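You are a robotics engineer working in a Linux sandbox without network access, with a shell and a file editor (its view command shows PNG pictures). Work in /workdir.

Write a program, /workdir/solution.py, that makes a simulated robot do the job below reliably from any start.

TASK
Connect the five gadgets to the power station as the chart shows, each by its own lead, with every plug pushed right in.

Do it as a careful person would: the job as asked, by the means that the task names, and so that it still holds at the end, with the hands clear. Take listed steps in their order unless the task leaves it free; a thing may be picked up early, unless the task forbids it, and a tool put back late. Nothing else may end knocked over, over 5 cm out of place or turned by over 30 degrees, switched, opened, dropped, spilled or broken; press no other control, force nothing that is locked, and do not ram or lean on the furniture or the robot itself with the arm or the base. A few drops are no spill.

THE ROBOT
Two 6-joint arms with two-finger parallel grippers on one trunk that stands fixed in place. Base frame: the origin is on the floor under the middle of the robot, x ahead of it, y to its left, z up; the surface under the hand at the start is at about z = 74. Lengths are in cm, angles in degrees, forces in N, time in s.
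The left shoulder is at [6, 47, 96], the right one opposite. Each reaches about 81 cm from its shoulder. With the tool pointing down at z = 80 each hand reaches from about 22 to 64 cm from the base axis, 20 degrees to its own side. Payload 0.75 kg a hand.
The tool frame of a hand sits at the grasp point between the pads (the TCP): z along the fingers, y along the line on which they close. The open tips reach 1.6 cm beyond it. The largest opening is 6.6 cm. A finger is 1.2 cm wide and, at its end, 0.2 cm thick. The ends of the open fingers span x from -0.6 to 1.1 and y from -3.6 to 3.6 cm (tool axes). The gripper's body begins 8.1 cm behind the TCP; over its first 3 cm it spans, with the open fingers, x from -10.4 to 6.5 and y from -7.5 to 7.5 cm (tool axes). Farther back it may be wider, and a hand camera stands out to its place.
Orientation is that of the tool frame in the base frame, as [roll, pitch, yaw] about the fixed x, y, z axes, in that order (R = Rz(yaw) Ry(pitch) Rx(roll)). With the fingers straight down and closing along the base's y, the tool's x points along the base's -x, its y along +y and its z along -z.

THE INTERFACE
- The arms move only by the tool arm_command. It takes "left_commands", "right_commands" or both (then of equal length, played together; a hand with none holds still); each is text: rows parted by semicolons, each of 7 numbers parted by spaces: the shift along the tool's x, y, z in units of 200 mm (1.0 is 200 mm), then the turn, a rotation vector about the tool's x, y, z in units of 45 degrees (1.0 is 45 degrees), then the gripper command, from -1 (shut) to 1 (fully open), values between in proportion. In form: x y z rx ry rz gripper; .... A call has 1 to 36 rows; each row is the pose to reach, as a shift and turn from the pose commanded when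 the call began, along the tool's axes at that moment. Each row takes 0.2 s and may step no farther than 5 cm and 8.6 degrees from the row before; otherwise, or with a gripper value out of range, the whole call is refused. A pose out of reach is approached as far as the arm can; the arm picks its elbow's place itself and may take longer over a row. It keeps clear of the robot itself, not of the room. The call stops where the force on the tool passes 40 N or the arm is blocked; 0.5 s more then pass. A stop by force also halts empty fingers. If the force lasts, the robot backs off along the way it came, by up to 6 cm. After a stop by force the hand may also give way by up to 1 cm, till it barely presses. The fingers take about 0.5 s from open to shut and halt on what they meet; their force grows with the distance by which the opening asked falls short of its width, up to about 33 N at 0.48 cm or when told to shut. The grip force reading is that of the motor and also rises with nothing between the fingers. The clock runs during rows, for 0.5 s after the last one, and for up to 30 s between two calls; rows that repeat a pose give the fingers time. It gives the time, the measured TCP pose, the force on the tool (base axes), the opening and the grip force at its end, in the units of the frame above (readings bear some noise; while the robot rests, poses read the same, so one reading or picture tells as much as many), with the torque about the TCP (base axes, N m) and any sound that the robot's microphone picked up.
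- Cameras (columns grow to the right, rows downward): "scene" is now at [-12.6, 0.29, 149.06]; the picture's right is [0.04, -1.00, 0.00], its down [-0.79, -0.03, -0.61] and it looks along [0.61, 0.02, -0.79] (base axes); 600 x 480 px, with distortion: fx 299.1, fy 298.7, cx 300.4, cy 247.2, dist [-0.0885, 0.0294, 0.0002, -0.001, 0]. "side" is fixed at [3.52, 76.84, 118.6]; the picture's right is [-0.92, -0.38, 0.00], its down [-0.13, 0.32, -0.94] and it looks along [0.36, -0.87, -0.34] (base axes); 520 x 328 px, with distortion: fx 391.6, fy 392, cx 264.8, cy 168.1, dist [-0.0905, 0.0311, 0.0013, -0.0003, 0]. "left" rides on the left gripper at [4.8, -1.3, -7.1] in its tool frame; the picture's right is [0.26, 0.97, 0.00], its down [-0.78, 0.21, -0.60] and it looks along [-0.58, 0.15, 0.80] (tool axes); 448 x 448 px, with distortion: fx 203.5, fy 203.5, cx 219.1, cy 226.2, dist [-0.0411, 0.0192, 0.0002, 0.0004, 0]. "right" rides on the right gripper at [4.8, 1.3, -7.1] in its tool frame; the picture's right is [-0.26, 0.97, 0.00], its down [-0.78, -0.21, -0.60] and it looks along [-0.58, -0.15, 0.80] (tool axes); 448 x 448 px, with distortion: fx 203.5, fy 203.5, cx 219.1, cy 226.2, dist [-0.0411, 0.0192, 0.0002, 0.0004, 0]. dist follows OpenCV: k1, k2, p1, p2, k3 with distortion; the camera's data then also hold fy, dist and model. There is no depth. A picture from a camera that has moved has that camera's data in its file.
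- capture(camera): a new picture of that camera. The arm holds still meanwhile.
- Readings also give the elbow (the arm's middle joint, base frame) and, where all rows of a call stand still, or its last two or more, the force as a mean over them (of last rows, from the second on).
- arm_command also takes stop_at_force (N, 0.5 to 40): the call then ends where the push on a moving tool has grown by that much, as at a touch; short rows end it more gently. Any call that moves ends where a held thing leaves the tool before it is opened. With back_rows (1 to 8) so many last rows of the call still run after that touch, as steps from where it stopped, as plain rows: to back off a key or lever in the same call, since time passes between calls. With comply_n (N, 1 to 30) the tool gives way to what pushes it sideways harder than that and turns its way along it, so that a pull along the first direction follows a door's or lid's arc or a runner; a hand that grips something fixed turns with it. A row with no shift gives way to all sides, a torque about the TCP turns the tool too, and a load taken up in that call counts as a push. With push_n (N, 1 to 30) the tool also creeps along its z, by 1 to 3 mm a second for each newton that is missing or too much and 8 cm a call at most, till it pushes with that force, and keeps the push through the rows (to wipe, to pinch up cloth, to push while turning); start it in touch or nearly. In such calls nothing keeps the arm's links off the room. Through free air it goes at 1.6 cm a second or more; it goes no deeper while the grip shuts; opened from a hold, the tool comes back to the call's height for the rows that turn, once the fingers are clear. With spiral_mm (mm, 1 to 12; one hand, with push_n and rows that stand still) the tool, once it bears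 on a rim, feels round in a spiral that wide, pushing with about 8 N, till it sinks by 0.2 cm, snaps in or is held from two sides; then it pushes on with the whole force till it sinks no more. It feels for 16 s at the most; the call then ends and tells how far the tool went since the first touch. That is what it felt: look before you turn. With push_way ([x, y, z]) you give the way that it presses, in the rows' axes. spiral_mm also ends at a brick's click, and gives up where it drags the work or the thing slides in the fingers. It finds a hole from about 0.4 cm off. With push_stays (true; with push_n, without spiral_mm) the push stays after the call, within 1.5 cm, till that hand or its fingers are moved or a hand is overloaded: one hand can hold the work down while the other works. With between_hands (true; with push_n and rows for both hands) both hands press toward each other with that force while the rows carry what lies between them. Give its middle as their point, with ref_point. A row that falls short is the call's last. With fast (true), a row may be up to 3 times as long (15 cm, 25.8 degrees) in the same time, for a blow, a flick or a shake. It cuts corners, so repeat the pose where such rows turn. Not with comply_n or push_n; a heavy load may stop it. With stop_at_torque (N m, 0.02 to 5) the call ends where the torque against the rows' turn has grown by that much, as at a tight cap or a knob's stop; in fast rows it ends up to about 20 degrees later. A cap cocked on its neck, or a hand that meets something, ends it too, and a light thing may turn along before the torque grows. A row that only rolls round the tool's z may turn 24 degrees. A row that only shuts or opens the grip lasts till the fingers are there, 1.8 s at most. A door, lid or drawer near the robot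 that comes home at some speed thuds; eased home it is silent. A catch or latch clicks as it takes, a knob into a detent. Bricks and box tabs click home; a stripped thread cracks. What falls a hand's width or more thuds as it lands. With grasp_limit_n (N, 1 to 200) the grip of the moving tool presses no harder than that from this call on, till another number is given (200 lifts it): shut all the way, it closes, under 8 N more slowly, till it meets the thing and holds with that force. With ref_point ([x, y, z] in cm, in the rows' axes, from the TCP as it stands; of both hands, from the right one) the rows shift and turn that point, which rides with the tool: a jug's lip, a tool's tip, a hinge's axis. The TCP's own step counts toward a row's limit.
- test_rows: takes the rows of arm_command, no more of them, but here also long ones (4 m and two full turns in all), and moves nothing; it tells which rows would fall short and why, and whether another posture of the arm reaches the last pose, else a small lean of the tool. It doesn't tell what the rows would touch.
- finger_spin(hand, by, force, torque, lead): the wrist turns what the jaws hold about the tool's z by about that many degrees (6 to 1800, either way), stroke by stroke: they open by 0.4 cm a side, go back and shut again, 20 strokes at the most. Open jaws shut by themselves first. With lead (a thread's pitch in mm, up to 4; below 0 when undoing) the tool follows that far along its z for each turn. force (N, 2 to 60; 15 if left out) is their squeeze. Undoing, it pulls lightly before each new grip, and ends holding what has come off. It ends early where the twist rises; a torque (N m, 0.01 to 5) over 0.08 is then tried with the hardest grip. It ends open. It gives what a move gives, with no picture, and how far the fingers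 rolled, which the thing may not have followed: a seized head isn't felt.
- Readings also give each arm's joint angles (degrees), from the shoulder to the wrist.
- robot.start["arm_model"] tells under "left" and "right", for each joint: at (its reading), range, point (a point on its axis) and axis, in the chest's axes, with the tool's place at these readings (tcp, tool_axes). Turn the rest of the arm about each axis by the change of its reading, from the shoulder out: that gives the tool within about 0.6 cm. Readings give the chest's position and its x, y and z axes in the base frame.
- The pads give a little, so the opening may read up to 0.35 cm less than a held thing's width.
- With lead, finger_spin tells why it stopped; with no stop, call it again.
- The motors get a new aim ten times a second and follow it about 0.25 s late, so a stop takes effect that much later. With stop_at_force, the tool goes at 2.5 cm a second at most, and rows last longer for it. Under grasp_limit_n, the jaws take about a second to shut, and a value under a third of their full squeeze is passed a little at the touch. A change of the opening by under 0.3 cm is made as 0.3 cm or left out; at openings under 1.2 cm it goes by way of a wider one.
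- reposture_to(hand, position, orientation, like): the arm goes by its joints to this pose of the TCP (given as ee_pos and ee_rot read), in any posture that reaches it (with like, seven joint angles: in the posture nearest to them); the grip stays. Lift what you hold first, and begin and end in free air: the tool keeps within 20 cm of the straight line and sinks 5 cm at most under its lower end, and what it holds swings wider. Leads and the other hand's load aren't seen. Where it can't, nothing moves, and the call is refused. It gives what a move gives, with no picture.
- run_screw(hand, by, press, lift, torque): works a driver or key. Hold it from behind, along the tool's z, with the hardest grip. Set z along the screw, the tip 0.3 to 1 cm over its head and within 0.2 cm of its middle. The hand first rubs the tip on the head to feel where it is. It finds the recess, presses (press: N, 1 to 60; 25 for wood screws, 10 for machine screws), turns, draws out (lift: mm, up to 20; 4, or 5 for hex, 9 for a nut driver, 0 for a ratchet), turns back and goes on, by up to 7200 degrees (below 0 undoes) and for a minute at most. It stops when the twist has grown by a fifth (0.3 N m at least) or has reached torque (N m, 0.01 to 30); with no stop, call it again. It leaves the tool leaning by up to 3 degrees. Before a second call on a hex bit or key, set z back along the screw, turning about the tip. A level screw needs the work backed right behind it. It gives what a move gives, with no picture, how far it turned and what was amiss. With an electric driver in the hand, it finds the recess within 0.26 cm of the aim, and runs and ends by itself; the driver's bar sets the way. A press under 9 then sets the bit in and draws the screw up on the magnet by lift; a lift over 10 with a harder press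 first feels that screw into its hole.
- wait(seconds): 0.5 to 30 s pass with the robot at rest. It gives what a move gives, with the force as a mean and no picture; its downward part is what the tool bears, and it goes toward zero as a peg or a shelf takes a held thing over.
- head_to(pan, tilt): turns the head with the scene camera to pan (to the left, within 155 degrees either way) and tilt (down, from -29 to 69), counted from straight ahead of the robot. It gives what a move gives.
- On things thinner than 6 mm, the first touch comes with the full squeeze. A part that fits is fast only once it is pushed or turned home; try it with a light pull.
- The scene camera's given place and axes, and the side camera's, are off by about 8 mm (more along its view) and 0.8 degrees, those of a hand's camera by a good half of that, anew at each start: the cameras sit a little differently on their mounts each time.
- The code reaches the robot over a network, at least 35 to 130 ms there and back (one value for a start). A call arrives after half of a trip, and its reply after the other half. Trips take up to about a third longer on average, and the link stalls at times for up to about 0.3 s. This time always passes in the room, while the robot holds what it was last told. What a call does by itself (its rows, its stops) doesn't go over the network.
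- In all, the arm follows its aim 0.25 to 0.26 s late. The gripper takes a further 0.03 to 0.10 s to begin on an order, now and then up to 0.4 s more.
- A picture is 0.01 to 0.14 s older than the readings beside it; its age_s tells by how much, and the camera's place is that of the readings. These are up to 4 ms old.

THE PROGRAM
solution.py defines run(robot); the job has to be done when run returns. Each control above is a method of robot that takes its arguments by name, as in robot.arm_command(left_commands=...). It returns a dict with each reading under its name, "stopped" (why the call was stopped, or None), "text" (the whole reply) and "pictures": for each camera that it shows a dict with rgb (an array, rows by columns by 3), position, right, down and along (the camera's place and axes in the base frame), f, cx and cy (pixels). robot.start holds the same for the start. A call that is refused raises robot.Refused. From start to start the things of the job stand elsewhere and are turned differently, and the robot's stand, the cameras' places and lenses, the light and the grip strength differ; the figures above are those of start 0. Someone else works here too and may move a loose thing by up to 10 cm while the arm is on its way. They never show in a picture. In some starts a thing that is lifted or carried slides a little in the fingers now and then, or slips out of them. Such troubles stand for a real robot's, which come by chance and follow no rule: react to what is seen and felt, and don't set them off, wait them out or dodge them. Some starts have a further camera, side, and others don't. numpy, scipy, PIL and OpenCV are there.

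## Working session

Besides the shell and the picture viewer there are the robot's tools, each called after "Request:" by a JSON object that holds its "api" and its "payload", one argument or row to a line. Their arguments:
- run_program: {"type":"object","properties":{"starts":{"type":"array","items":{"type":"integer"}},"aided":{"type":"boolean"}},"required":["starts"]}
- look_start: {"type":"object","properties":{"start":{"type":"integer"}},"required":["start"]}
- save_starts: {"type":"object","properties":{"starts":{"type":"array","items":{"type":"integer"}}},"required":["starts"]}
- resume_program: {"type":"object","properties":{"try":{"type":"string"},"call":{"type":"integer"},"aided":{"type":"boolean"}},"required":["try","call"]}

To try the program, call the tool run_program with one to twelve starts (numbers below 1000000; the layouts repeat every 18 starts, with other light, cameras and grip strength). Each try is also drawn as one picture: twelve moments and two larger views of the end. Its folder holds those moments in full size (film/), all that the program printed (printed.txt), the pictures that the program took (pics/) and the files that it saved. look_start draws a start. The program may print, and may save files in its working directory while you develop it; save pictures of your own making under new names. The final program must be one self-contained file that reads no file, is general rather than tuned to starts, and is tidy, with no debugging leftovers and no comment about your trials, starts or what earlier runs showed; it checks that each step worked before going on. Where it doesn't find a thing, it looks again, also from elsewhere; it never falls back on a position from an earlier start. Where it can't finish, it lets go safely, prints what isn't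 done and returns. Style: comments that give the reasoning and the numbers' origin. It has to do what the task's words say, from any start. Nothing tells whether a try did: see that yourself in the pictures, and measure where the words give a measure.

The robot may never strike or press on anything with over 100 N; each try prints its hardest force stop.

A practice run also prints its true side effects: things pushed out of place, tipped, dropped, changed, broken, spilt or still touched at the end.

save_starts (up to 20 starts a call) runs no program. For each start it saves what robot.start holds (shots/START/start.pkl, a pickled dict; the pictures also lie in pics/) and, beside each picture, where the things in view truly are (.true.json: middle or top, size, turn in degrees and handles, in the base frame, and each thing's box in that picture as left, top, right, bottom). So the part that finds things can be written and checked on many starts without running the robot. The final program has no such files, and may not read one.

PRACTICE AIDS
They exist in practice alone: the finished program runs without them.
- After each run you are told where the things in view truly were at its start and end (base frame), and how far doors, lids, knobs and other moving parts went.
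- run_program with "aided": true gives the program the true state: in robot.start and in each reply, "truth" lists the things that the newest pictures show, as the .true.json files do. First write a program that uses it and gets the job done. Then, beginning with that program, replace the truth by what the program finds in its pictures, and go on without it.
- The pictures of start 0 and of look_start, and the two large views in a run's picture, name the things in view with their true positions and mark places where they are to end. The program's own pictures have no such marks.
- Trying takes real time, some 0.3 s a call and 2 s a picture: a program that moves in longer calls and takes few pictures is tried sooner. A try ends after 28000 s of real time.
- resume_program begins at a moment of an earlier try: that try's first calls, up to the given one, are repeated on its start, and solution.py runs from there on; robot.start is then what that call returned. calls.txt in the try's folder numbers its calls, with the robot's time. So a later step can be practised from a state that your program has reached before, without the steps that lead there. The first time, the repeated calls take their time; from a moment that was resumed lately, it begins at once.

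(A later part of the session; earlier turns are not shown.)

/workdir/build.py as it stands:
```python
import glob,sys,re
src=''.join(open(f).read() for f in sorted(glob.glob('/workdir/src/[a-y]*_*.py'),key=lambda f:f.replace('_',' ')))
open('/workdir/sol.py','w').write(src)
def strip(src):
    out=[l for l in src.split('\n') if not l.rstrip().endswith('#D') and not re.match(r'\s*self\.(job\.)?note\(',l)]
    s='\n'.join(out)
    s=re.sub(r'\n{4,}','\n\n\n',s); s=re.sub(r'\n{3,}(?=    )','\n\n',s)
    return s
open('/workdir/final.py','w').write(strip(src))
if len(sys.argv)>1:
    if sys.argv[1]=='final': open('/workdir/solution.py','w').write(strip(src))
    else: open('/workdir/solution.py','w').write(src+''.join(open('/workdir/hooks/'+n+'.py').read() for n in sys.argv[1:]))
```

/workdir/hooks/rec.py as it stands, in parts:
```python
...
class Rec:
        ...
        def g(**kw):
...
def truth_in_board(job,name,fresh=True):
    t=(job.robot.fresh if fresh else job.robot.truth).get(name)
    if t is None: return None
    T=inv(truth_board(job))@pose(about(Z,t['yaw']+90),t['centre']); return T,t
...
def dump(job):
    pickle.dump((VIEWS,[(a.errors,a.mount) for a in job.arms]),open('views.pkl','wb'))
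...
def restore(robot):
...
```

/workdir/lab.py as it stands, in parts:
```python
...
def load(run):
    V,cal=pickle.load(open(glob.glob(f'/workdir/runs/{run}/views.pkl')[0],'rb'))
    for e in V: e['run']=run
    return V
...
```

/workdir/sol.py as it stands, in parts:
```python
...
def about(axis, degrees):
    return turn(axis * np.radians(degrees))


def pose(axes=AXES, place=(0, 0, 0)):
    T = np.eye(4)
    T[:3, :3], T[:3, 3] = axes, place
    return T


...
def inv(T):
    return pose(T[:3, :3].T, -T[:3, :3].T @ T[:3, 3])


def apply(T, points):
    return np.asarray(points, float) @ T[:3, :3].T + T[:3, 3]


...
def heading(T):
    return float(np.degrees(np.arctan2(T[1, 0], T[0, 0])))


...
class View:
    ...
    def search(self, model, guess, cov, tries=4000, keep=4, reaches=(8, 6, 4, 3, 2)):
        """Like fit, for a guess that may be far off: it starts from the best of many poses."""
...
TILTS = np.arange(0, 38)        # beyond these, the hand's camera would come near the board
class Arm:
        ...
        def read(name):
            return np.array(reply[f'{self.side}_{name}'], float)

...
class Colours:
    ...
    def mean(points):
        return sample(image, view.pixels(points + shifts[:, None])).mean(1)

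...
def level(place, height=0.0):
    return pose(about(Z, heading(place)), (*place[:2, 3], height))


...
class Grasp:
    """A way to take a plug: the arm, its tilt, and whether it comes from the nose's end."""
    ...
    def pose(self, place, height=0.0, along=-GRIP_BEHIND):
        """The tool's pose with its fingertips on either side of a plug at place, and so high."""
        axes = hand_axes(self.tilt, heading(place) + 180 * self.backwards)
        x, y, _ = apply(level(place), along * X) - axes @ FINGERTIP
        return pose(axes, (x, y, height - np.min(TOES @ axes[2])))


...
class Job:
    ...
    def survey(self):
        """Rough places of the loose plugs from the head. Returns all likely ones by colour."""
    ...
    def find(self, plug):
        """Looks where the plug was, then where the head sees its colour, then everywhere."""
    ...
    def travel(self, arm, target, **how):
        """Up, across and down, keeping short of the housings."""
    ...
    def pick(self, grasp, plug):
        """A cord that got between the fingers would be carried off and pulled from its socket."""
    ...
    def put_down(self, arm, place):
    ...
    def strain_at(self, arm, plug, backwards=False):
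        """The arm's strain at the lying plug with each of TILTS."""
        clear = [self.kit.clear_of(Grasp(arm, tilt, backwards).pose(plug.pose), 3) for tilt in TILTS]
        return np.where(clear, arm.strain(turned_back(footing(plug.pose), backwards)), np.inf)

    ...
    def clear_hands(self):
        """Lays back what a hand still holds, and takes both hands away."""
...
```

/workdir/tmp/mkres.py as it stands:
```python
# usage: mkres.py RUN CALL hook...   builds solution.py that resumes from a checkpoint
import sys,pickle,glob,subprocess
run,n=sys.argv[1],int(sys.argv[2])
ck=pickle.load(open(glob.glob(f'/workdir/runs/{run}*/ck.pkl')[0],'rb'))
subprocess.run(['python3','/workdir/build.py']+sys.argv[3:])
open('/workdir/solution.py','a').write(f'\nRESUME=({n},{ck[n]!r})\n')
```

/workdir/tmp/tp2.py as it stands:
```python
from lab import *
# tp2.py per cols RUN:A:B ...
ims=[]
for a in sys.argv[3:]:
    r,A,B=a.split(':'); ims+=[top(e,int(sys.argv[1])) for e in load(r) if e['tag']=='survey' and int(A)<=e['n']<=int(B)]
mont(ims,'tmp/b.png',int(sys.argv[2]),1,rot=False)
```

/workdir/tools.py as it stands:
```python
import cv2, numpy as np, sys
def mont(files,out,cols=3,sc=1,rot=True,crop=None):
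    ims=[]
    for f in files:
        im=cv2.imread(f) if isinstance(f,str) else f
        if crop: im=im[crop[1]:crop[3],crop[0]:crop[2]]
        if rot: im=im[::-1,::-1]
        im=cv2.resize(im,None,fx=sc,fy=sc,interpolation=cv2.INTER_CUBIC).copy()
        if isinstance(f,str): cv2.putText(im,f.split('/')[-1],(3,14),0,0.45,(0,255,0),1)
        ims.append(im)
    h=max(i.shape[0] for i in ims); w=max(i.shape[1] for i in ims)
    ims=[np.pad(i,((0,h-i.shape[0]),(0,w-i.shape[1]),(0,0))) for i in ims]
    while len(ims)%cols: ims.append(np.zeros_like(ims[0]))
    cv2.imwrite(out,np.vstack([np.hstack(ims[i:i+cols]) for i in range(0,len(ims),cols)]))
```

View /workdir/tmp/b1.png

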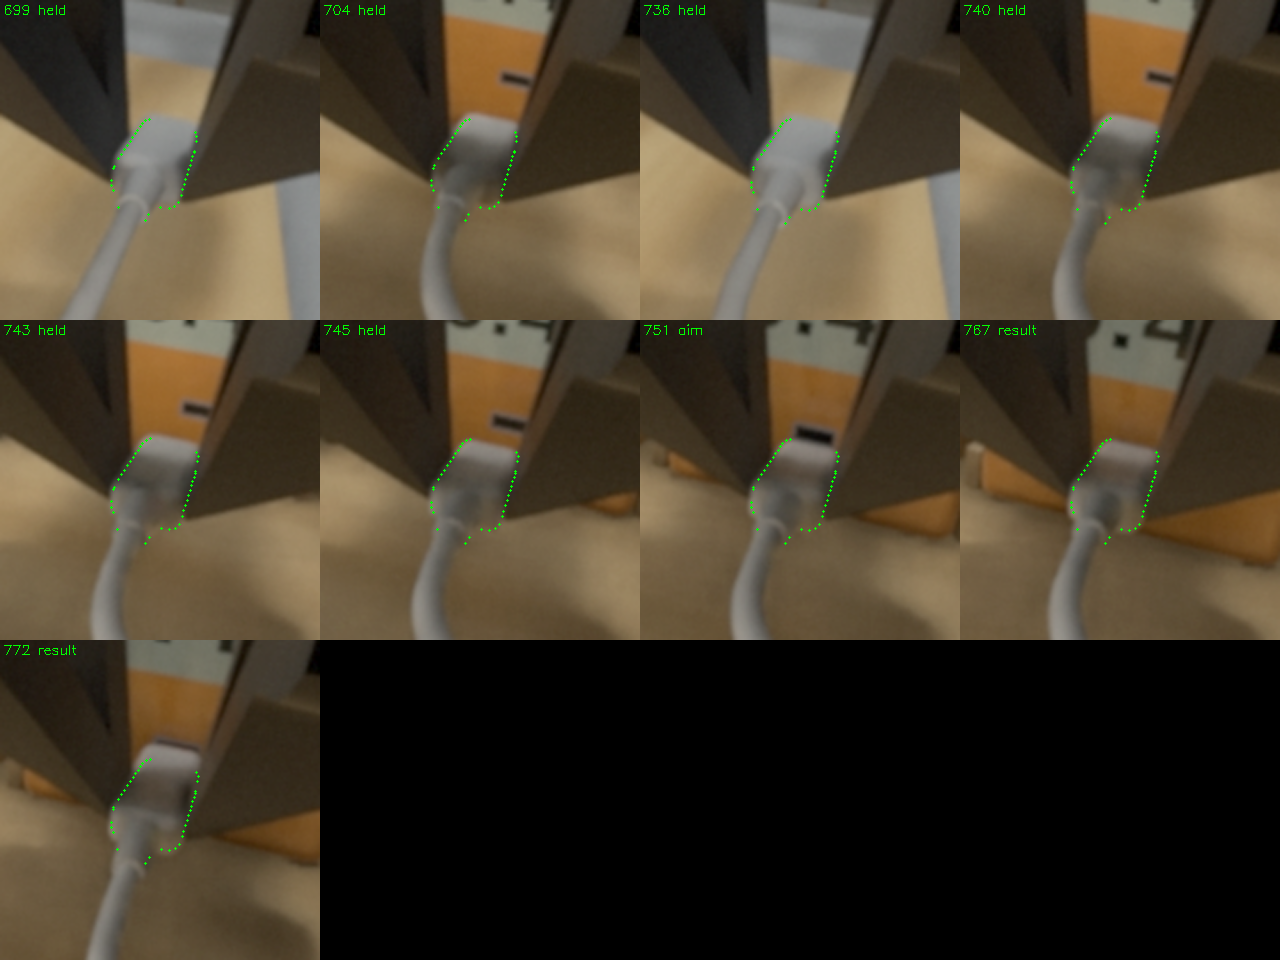

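View /workdir/tmp/b.png

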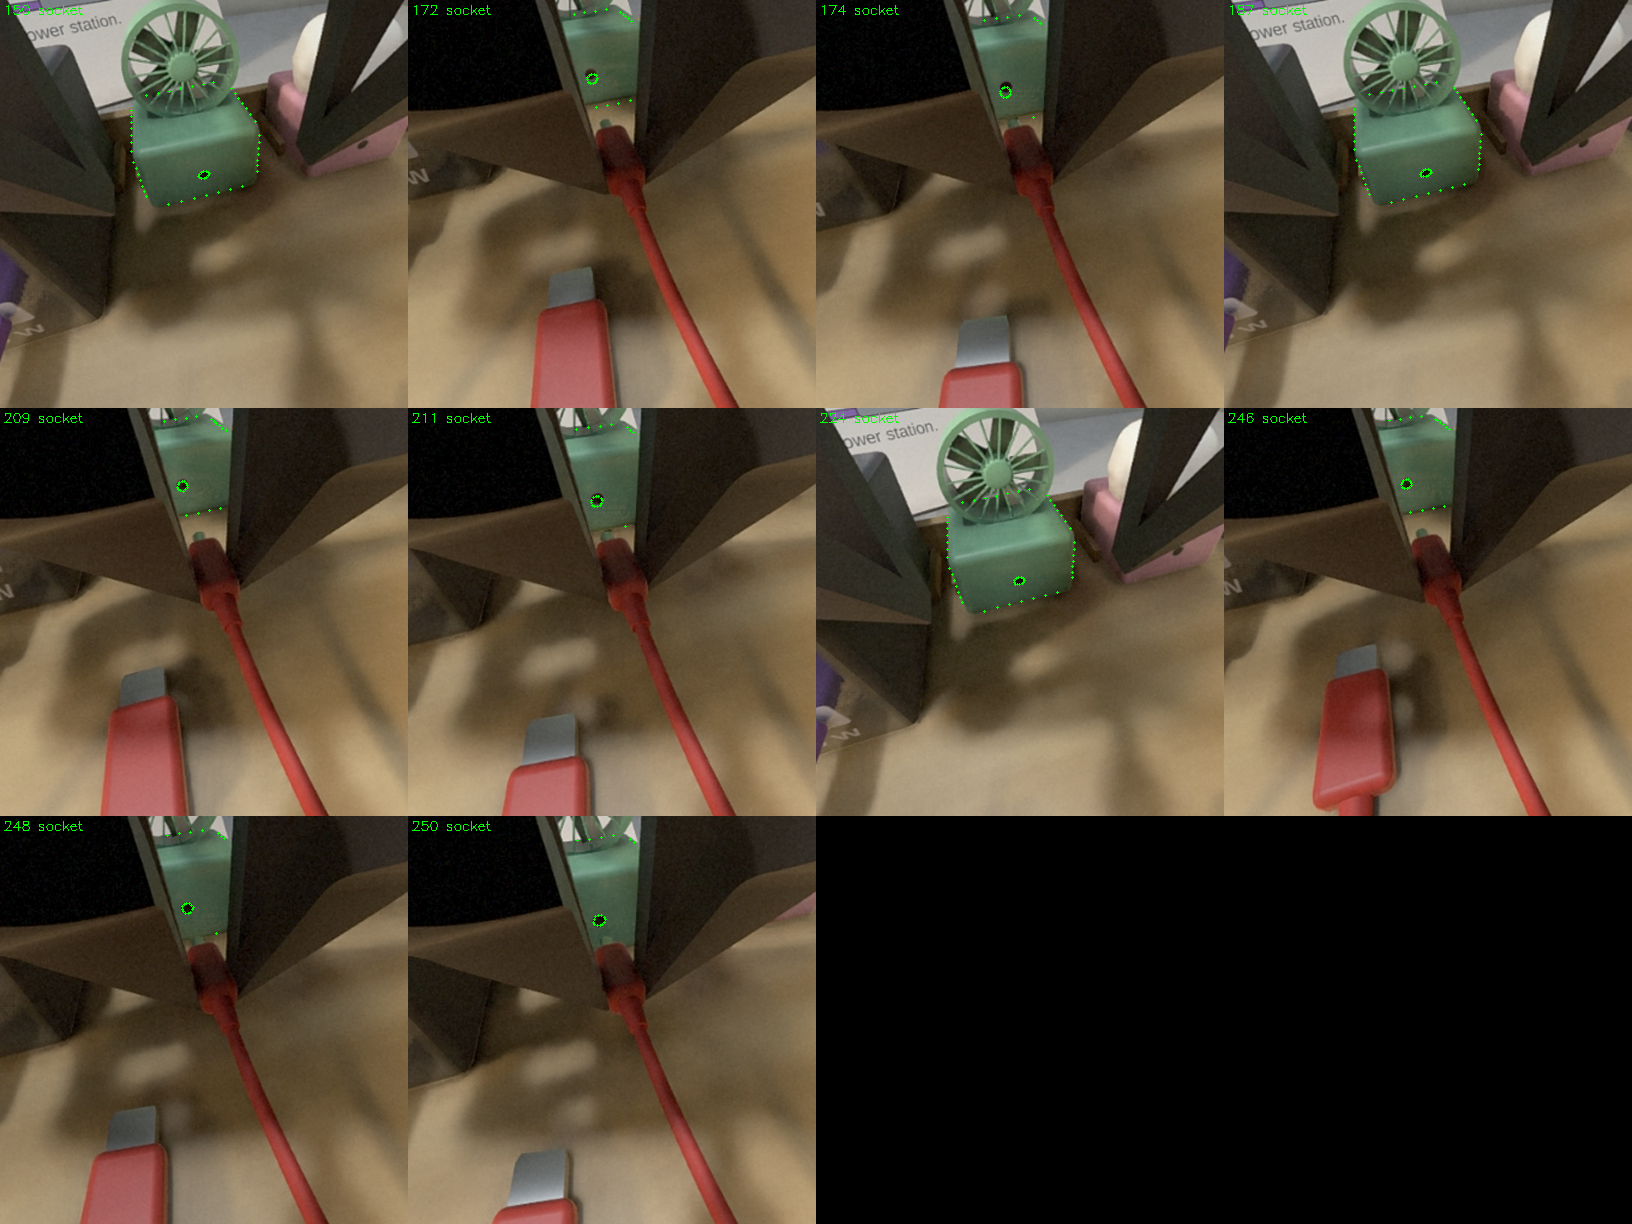

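```bash
cd /workdir && cat > tmp/lw.py <<'E'
from lab import *
import re,collections
NOM={'wide':7.95,'red':12.85,'yellow':13.35,'black':12.25,'white':14.35,'purple':8.85}
by=collections.defaultdict(list)
for pat in sys.argv[1:]:
 for f in sorted(glob.glob(f'runs/{pat}/log.txt')):
    run=f.split('/')[1]; V=load(run); L=open(f).read()
    for i,e in enumerate(V):
        if e['tag']!='aim' or e['plug'] not in e['truth']: continue
        j=i-1
        while V[j]['tag'] in('held','socket'): j-=1
        if V[j]['tag']!='low': continue
        h=[x for x in V[j:i] if x['tag']=='held']; s=[x for x in V[j:i] if x['tag']=='socket'][-1]['socket']
        m=re.search(r'\[%d\] held \S+ \S+ \S+ \S+ \[(.*?)\]'%h[0]['n'],L); g=h[0]['view']['tool']@h[0]['held']
        c0=np.array(m[1].split(),float)[:3]@g[:3,0]; c1=(inv(h[0]['held'])@e['held'])[0,3]
        T=e['view']['tool']@e['held']; t=apply(inv(e['tboard']),e['truth'][e['plug']]['centre'])
        k='wide' if e['kind']=='wide' else e['plug'].split()[0]
        rel=(T[0,3]-s[0,3])-(t[0]-NOM[k]); tilt=np.degrees(np.arcsin(e['view']['tool'][0,2]))
        by[e['plug']].append((rel,c0,c1,tilt))
for k,v in sorted(by.items()):
    v=np.array(v); print(f'{k:18s} n{len(v)} rel {v[:,0].mean():.2f}±{v[:,0].std():.2f} uncorrected {(v[:,0]-v[:,1]-v[:,2]).mean():.2f}±{(v[:,0]-v[:,1]-v[:,2]).std():.2f} c0 {v[:,1].mean():.2f}±{v[:,1].std():.2f} c1 {v[:,2].mean():.2f}  max {np.abs(v[:,0]).max():.2f} {np.abs(v[:,0]-v[:,1]-v[:,2]).max():.2f}')
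print(np.array(by['white small plug']).T)
E
./py tmp/lw.py '03[01]*'
```

```text
black small plug   n18 rel -0.03±0.15 uncorrected -0.23±0.23 c0 0.19±0.13 c1 0.01  max 0.30 0.61
black wide plug    n18 rel 0.01±0.10 uncorrected -0.20±0.15 c0 0.22±0.11 c1 -0.00  max 0.20 0.52
purple small plug  n18 rel 0.11±0.19 uncorrected -0.02±0.25 c0 0.13±0.11 c1 -0.00  max 0.62 0.65
purple wide plug   n18 rel 0.14±0.17 uncorrected -0.18±0.13 c0 0.32±0.10 c1 0.00  max 0.51 0.37
red small plug     n18 rel 0.02±0.13 uncorrected -0.12±0.14 c0 0.14±0.08 c1 0.01  max 0.35 0.38
red wide plug      n18 rel 0.14±0.12 uncorrected 0.04±0.15 c0 0.11±0.10 c1 -0.01  max 0.29 0.41
white small plug   n18 rel 0.32±0.19 uncorrected 0.07±0.18 c0 0.26±0.17 c1 -0.00  max 0.75 0.45
white wide plug    n19 rel -0.07±0.15 uncorrected -0.28±0.10 c0 0.17±0.14 c1 0.05  max 0.48 0.47
yellow small plug  n18 rel 0.21±0.14 uncorrected 0.06±0.15 c0 0.13±0.10 c1 0.01  max 0.45 0.29
yellow wide plug   n18 rel 0.06±0.10 uncorrected -0.14±0.12 c0 0.19±0.09 c1 0.00  max 0.25 0.42
[[ 0.12  0.33  0.63  0.25  0.24  0.37  0.02  0.42  0.43  0.39  0.12  0.31  0.36  0.5   0.07  0.75  0.09  0.35]
 [ 0.16  0.11  0.62  0.06  0.29  0.19  0.1   0.27  0.42  0.46  0.23  0.15  0.36  0.32  0.39  0.44  0.14 -0.08]
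 [ 0.   -0.01  0.01 -0.03  0.    0.01 -0.02  0.01  0.    0.    0.01 -0.02  0.01  0.    0.01  0.   -0.02 -0.02]
 [15.1  15.12 33.33 15.04 15.45 15.11 16.43 15.71 34.83 37.41 15.24 15.35 28.24 37.48 22.61 32.74 15.36 16.33]]
```

```bash
cd /workdir && ./py tmp/tp2.py 5 4 031_start5045:640:975; grep " survey " runs/031_start5045/log.txt | tail -13 | cut -c1-70
```

```text
[599] survey whw 1,-24 2 | whf 1,-30 -0 | puf -14,-9 -48 B [44.1 -5.4]
[654] survey whf 1,-30 0 | puf -14,-9 -48 B [44.2 -5.4] -1
[676] survey whf -15,-14 -60 | puf -14,-9 -48 B [44.2 -5.4] -1
[713] survey whf -15,-14 -91 | puf -14,-9 -48 B [44.2 -5.4] -1
[785] survey whf -15,-13 -91 | puf -14,-9 -48 B [44.2 -5.4] -1
[807] survey whf -12,11 139 | puf -14,-9 -48 B [44.8 -5.2] -2
[826] survey whf -10,9 137 | puf -14,-9 -48 B [44.8 -5.2] -2
[849] survey whf -11,7 -3 | puf -14,-9 -48 B [44.8 -5.2] -2
[884] survey whf -8,-1 -4 | puf -14,-9 -48 B [44.8 -5.2] -2
[909] survey whf -11,-1 -7 | puf -14,-9 -48 B [44.8 -5.2] -2
[935] survey whf -10,-1 -16 | puf -14,-9 -48 B [44.8 -5.2] -2
[968] survey whf -11,7 -63 | puf -14,-9 -48 B [44.8 -5.2] -2
[1017] survey whf -11,7 -63 B [44.8 -5.2] -2
```

View /workdir/tmp/b.png

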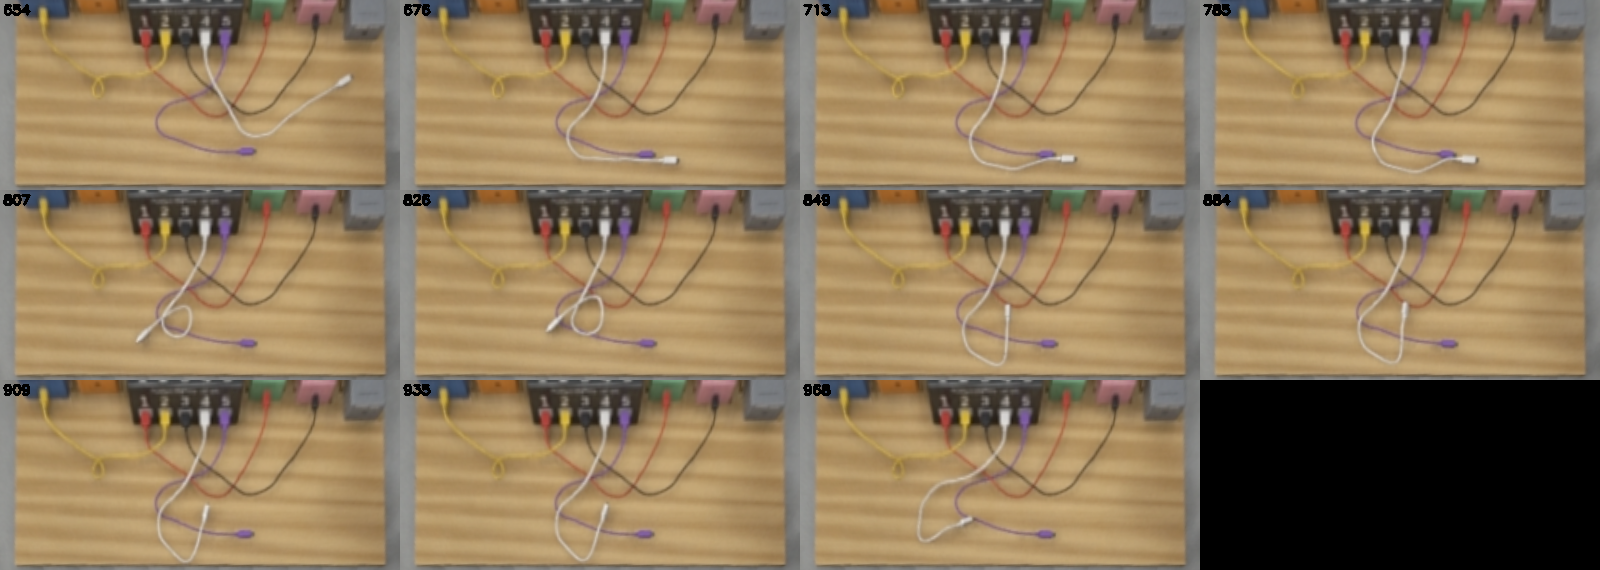

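```bash
cd /workdir && grep -E "CK|carry|direct" runs/030_start11/log.txt | sed -n '24,28p' | cut -c1-80; cat > hooks/lay.py <<'E'
def run(robot):
    job=restore(robot)[0]; job.survey()
    plug=[p for p in job.plugs if p.name=='white small plug'][0]; arm=job.arms[1]
    try:
      for x,y,yaw in VARS:
       try:
        job.find(plug)
        s=job.strain_at(arm,plug); tilt=TILTS[np.argmin(s+np.abs(TILTS-10)/5)]
        job.pick(Grasp(arm,tilt),plug)
        job.travel(arm,level(pose(about(Z,-20),(-4,-27,0)),2.5)@inv(arm.held),pace=2)
        job.put_down(arm,pose(about(Z,yaw),(x,y,0)))
        job.survey(); job.find(plug); r=truth_in_board(job,plug.name)
        print((x,y,yaw),'->',r[0][:2,3],round(heading(plug.pose)),'top',round(r[1]['foot_top_z'][1]-74.9,1),'left strain',job.strain_at(job.arms[0],plug).min().round(1))
       except Setback as e:
        print((x,y,yaw),'Setback',e); job.clear_hands()
    finally: dump(job)
VARS=[(-11,-8,-75),(-11,-5,-75),(-11,-2,-75),(-9,-8,-75),(-11,-5,-60),(-11,1,-75),(-9,-4,-75)]
E
```

```text
[474] direct white wide plug right 15 0.0
[519] CK {}
[524] carry white small plug right 15 [-6.  11.5  0.   0. ] room 4.84 cost 4.4 
[541] CK {}
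[546] direct white small plug left 15 0.0
```

```bash
cd /workdir && python3 tmp/mkres.py 030_start11 519 rec lay && sed -n '519,522p' runs/030_start11/calls.txt | cut -c1-100
```

```text
519 721.9 s arm_command
520 724.7 s arm_command
521 725.7 s head_to
522 725.8 s capture
```

Request:
{"api": "resume_program", "payload": {
  "try": "030_start11",
  "call": 519,
  "aided": true
}}

```text
start 11: the program ran to its end; ended at 1030 s after 187 calls; force stops 1, the hardest at 40 N; side effects: none; picture: runs/032_start11/film.png
truly, at the start (base frame, cm): red charging lead middle [27.2, -20.5, 75.1]; red wide plug middle [38.6, -17.6, 75.3], turned -90.0 degrees; red small plug middle [38.6, -23.4, 75.5], turned -90.0 degrees; yellow charging lead middle [27.2, 20.0, 75.1]; yellow wide plug middle [38.6, 22.9, 75.3], turned -90.0 degrees; yellow small plug middle [38.5, 17.1, 75.3], turned -90.0 degrees; black charging lead middle [27.2, 6.5, 75.1]; black wide plug middle [38.6, 9.4, 75.3], turned -90.0 degrees; black small plug middle [38.6, 3.6, 75.5], turned -90.0 degrees; white charging lead middle [27.2, -34.0, 75.1]; white wide plug middle [38.6, -31.1, 75.3], turned -90.0 degrees; white small plug middle [38.5, -36.9, 75.3], turned -90.0 degrees; purple charging lead middle [27.2, -7.0, 75.1]; purple wide plug middle [38.6, -4.1, 75.3], turned -90.0 degrees; purple small plug middle [38.5, -9.9, 75.3], turned -90.0 degrees; night light middle [53.3, -29.5, 79.5], turned -90.0 degrees
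truly, at the end (base frame, cm): red charging lead middle [37.4, -9.2, 76.0]; red wide plug middle [44.5, 3.6, 78.1], turned -89.0 degrees; red small plug middle [49.5, -19.9, 77.1], turned -91.0 degrees; yellow charging lead middle [40.0, 12.4, 76.4]; yellow wide plug middle [44.5, -0.2, 78.1], turned -91.0 degrees; yellow small plug middle [49.8, 23.4, 77.1], turned -89.0 degrees; black charging lead middle [37.5, -17.7, 76.1]; black wide plug middle [44.5, -4.0, 78.1], turned -89.0 degrees; black small plug middle [48.9, -29.4, 77.1], turned -91.0 degrees; white charging lead middle [27.8, -10.2, 76.2]; white wide plug middle [44.5, -7.8, 78.1], turned -90.0 degrees; white small plug middle [30.5, -15.7, 75.6], turned -82.0 degrees; purple charging lead middle [19.1, -13.0, 75.0]; purple wide plug middle [28.1, -7.4, 75.3], turned -121.0 degrees; purple small plug middle [30.2, -23.1, 75.3], turned -129.0 degrees; charging board middle [37.8, -7.0, 76.0], turned -90.0 degrees
(-11, -8, -75) -> [-11.1  -9. ] -62 top 0.8 left strain 1.7
(-11, -5, -75) -> [-11.1  -6.1] -59 top 0.8 left strain 0.9
(-11, -2, -75) -> [-11.2  -3.1] -61 top 0.8 left strain 0.6
(-9, -8, -75) -> [-9.  -8.1] -73 top 0.8 left strain 1.0
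(-11, -5, -60) -> [-11.1  -5. ] -64 top 0.8 left strain 0.5
(-11, 1, -75) -> [-11.1   0.9] -79 top 0.8 left strain 0.2
(-9, -4, -75) -> [-7.3 -8.7] 9 top 1.3 left strain inf
```

```bash
cd /workdir && f(){ awk -F'[][]' "\$2>=$2 && \$2<=$3" runs/$1/log.txt | grep -E "direct|STOP|grip|result|held|aim|push|stop|heard|floor|nudge" | sed 's/(the readings.*//; s/  */ /g' | cut -c1-120; }; f 031_start1008 478 513 | grep -vE "^\[(48[3-9]|49[0-8])\] nudge"; echo; f 031_start3009 625 685 | grep -v nudge
```

```text
[481] nudge [-0.07 -0.1 -0.01 -0.25 0.12 0. ]
[488] grip 0.19 -0.02 -0.02 1.68 1.62
[490] held 18 19 37 0.73 [ 0.26 -0.01 -0. -0. -0.09 -0.06] err [0.07 0.08 0.06] 1.8
[494] held 20 22 39 3.03 [-0. -0.02 0. -0. -0.03 -0.33] err [ 0.14 0.05 -0.22] -0.2
[496] held 21 24 31 3.25 [ 0.01 -0.02 0. 0. -0.02 -0.66] err [ 0.15 0.03 -0.28] 0.1
[498] held 23 29 31 2.59 [ 0.01 -0.03 0. 0. -0.03 -0.8 ] err [ 0.13 0.01 -0.26] -0.0
[499] nudge [-0.03 -0.11 0.02 -0.11 0.14 -0.26]
[500] nudge [ 0.03 -0.1 -0.05 0.18 0.04 0.06]
[501] nudge [ 0.01 0.02 0.04 0.08 -0.07 0.13]
[502] nudge [-0.06 -0.07 -0.03 -0.1 -0.08 0. ]
[503] nudge [-0.02 -0.07 0.01 -0.1 -0.09 0.01]
[504] aim white wide plug 0 -0.06 [ 8.17 -0.81 2.88] 1.59 err [ 0.15 0.06 -0.2 ] -2.0
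[505] push 0 [-0.06 0.15 0.01] [ 0. -0.19 0.06]
[506] push 2 [-0.05 0.15 0. ] [-0. -0.3 -0.03]
[507] push 4 [-0.02 0.16 -0.03] [-0.19 -0.18 0.11]
[508] push 6 [ 0.01 0.12 -0.24] [-0.27 0.1 -0.26]
[509] push 8 [ 0.2 -0.02 -0.25] [-0.17 0.06 -0.33]
[510] push 15 [ 0.21 -0.03 -0.21] [ 0.01 -0.12 -0.06]
[511] push 18 [ 0.25 -0.01 -0.23] [-0.19 -0.11 0.08]
[513] result white wide plug missed err [ 0.17 0.05 -0.28] -10.3

[628] floor [-4. -0.04] -0.24 -0.13
[640] grip 0.18 -0.09 -0.09 1.68 1.6
[642] held 10 23 32 24.93 [ 0.18 0.07 0. -0.02 0.01 0.14] err [-0.01 -0.36 -0.13] 1.8
[646] held 21 26 41 5.34 [ 0. 0.02 0.01 -0. -0.13 -0.1 ] err [ 0.64 -0.2 0.08] -17.7
[648] held 22 32 41 4.31 [ 0. 0.01 0.01 -0.01 -0.15 -0.07] err [ 0.68 -0.19 0.12] -17.7
[650] held 25 32 41 4.2 [ 0. 0.02 0.01 -0.02 -0.14 -0.1 ] err [ 0.63 -0.18 0.11] -19.1
[656] aim white wide plug 0 -0.06 [ 8.11 -0.84 2.96] 1.6 err [ 0.64 -0.12 0.16] -18.0
[657] push 0 [0. 0.05 0.02] [ 0.01 -0.08 0.07]
[658] push 2 [ 0.45 -0.2 0.09] [0.07 0.16 0.14]
[659] push 4 [ 0.69 0. -0.1 ] [-0.19 -0.24 0.01]
[660] push 6 [ 0.8 0.06 -0.18] [-0.44 -0.51 0.2 ]
[661] push 8 [ 0.82 0.05 -0.23] [-0.29 -0.28 0.15]
[662] push 15 [ 0.85 0.05 -0.29] [-0.05 -0.34 -0.04]
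[663] push 18 [ 0.88 0.03 -0.3 ] [-0.18 0.08 0.19]
[664] push 21 [ 0.9 0.04 -0.34] [ 0.07 -0.32 0.02]
[665] STOP stopped in row 3 (right hand): the force on the tool passed its limit at 40 N 
[665] stop 24 [ 0.93 0.05 -0.49]
[666] push 24 [ 0.93 0.04 -0.39] [ 0.71 -0.08 -0.52]
[667] push 27 [ 0.98 -0.01 -0.35] [ 0.58 -0.27 -0.08]
[668] push 30 [ 1. -0.01 -0.3 ] [ 0.65 0.47 -0.61]
[669] push 33 [ 1.02 -0.05 -0.13] [ 0.22 0.06 -0.34]
[671] result white wide plug stuck err [ 0.74 -0.05 0.18] -18.1
[674] push 0 [ 0.84 -0.14 -0.12] [ 0.4 -0.59 -0. ]
[675] push 2 [ 0.85 -0.14 -0.08] [-0.06 -0.58 0.46]
[676] push 4 [ 0.88 -0.13 -0. ] [-0.27 -0.39 0.43]
[677] push 6 [ 0.93 -0.05 0.09] [-0.17 -0.38 0.28]
[678] push 8 [ 0.96 -0.01 0.16] [-0.26 -0.19 0.31]
[679] push 15 [ 0.99 -0. 0.29] [-0.34 -0.01 0.43]
[680] heard: snap
[680] push 18 [ 1.76 -0.01 0.97] [-0.62 1.06 0.44]
[681] STOP stopped in row 3 (right hand): the force on the tool passed its limit at 40 N 
[682] result white wide plug home err [ 0.99 -0.06 0.59] 0.3
```

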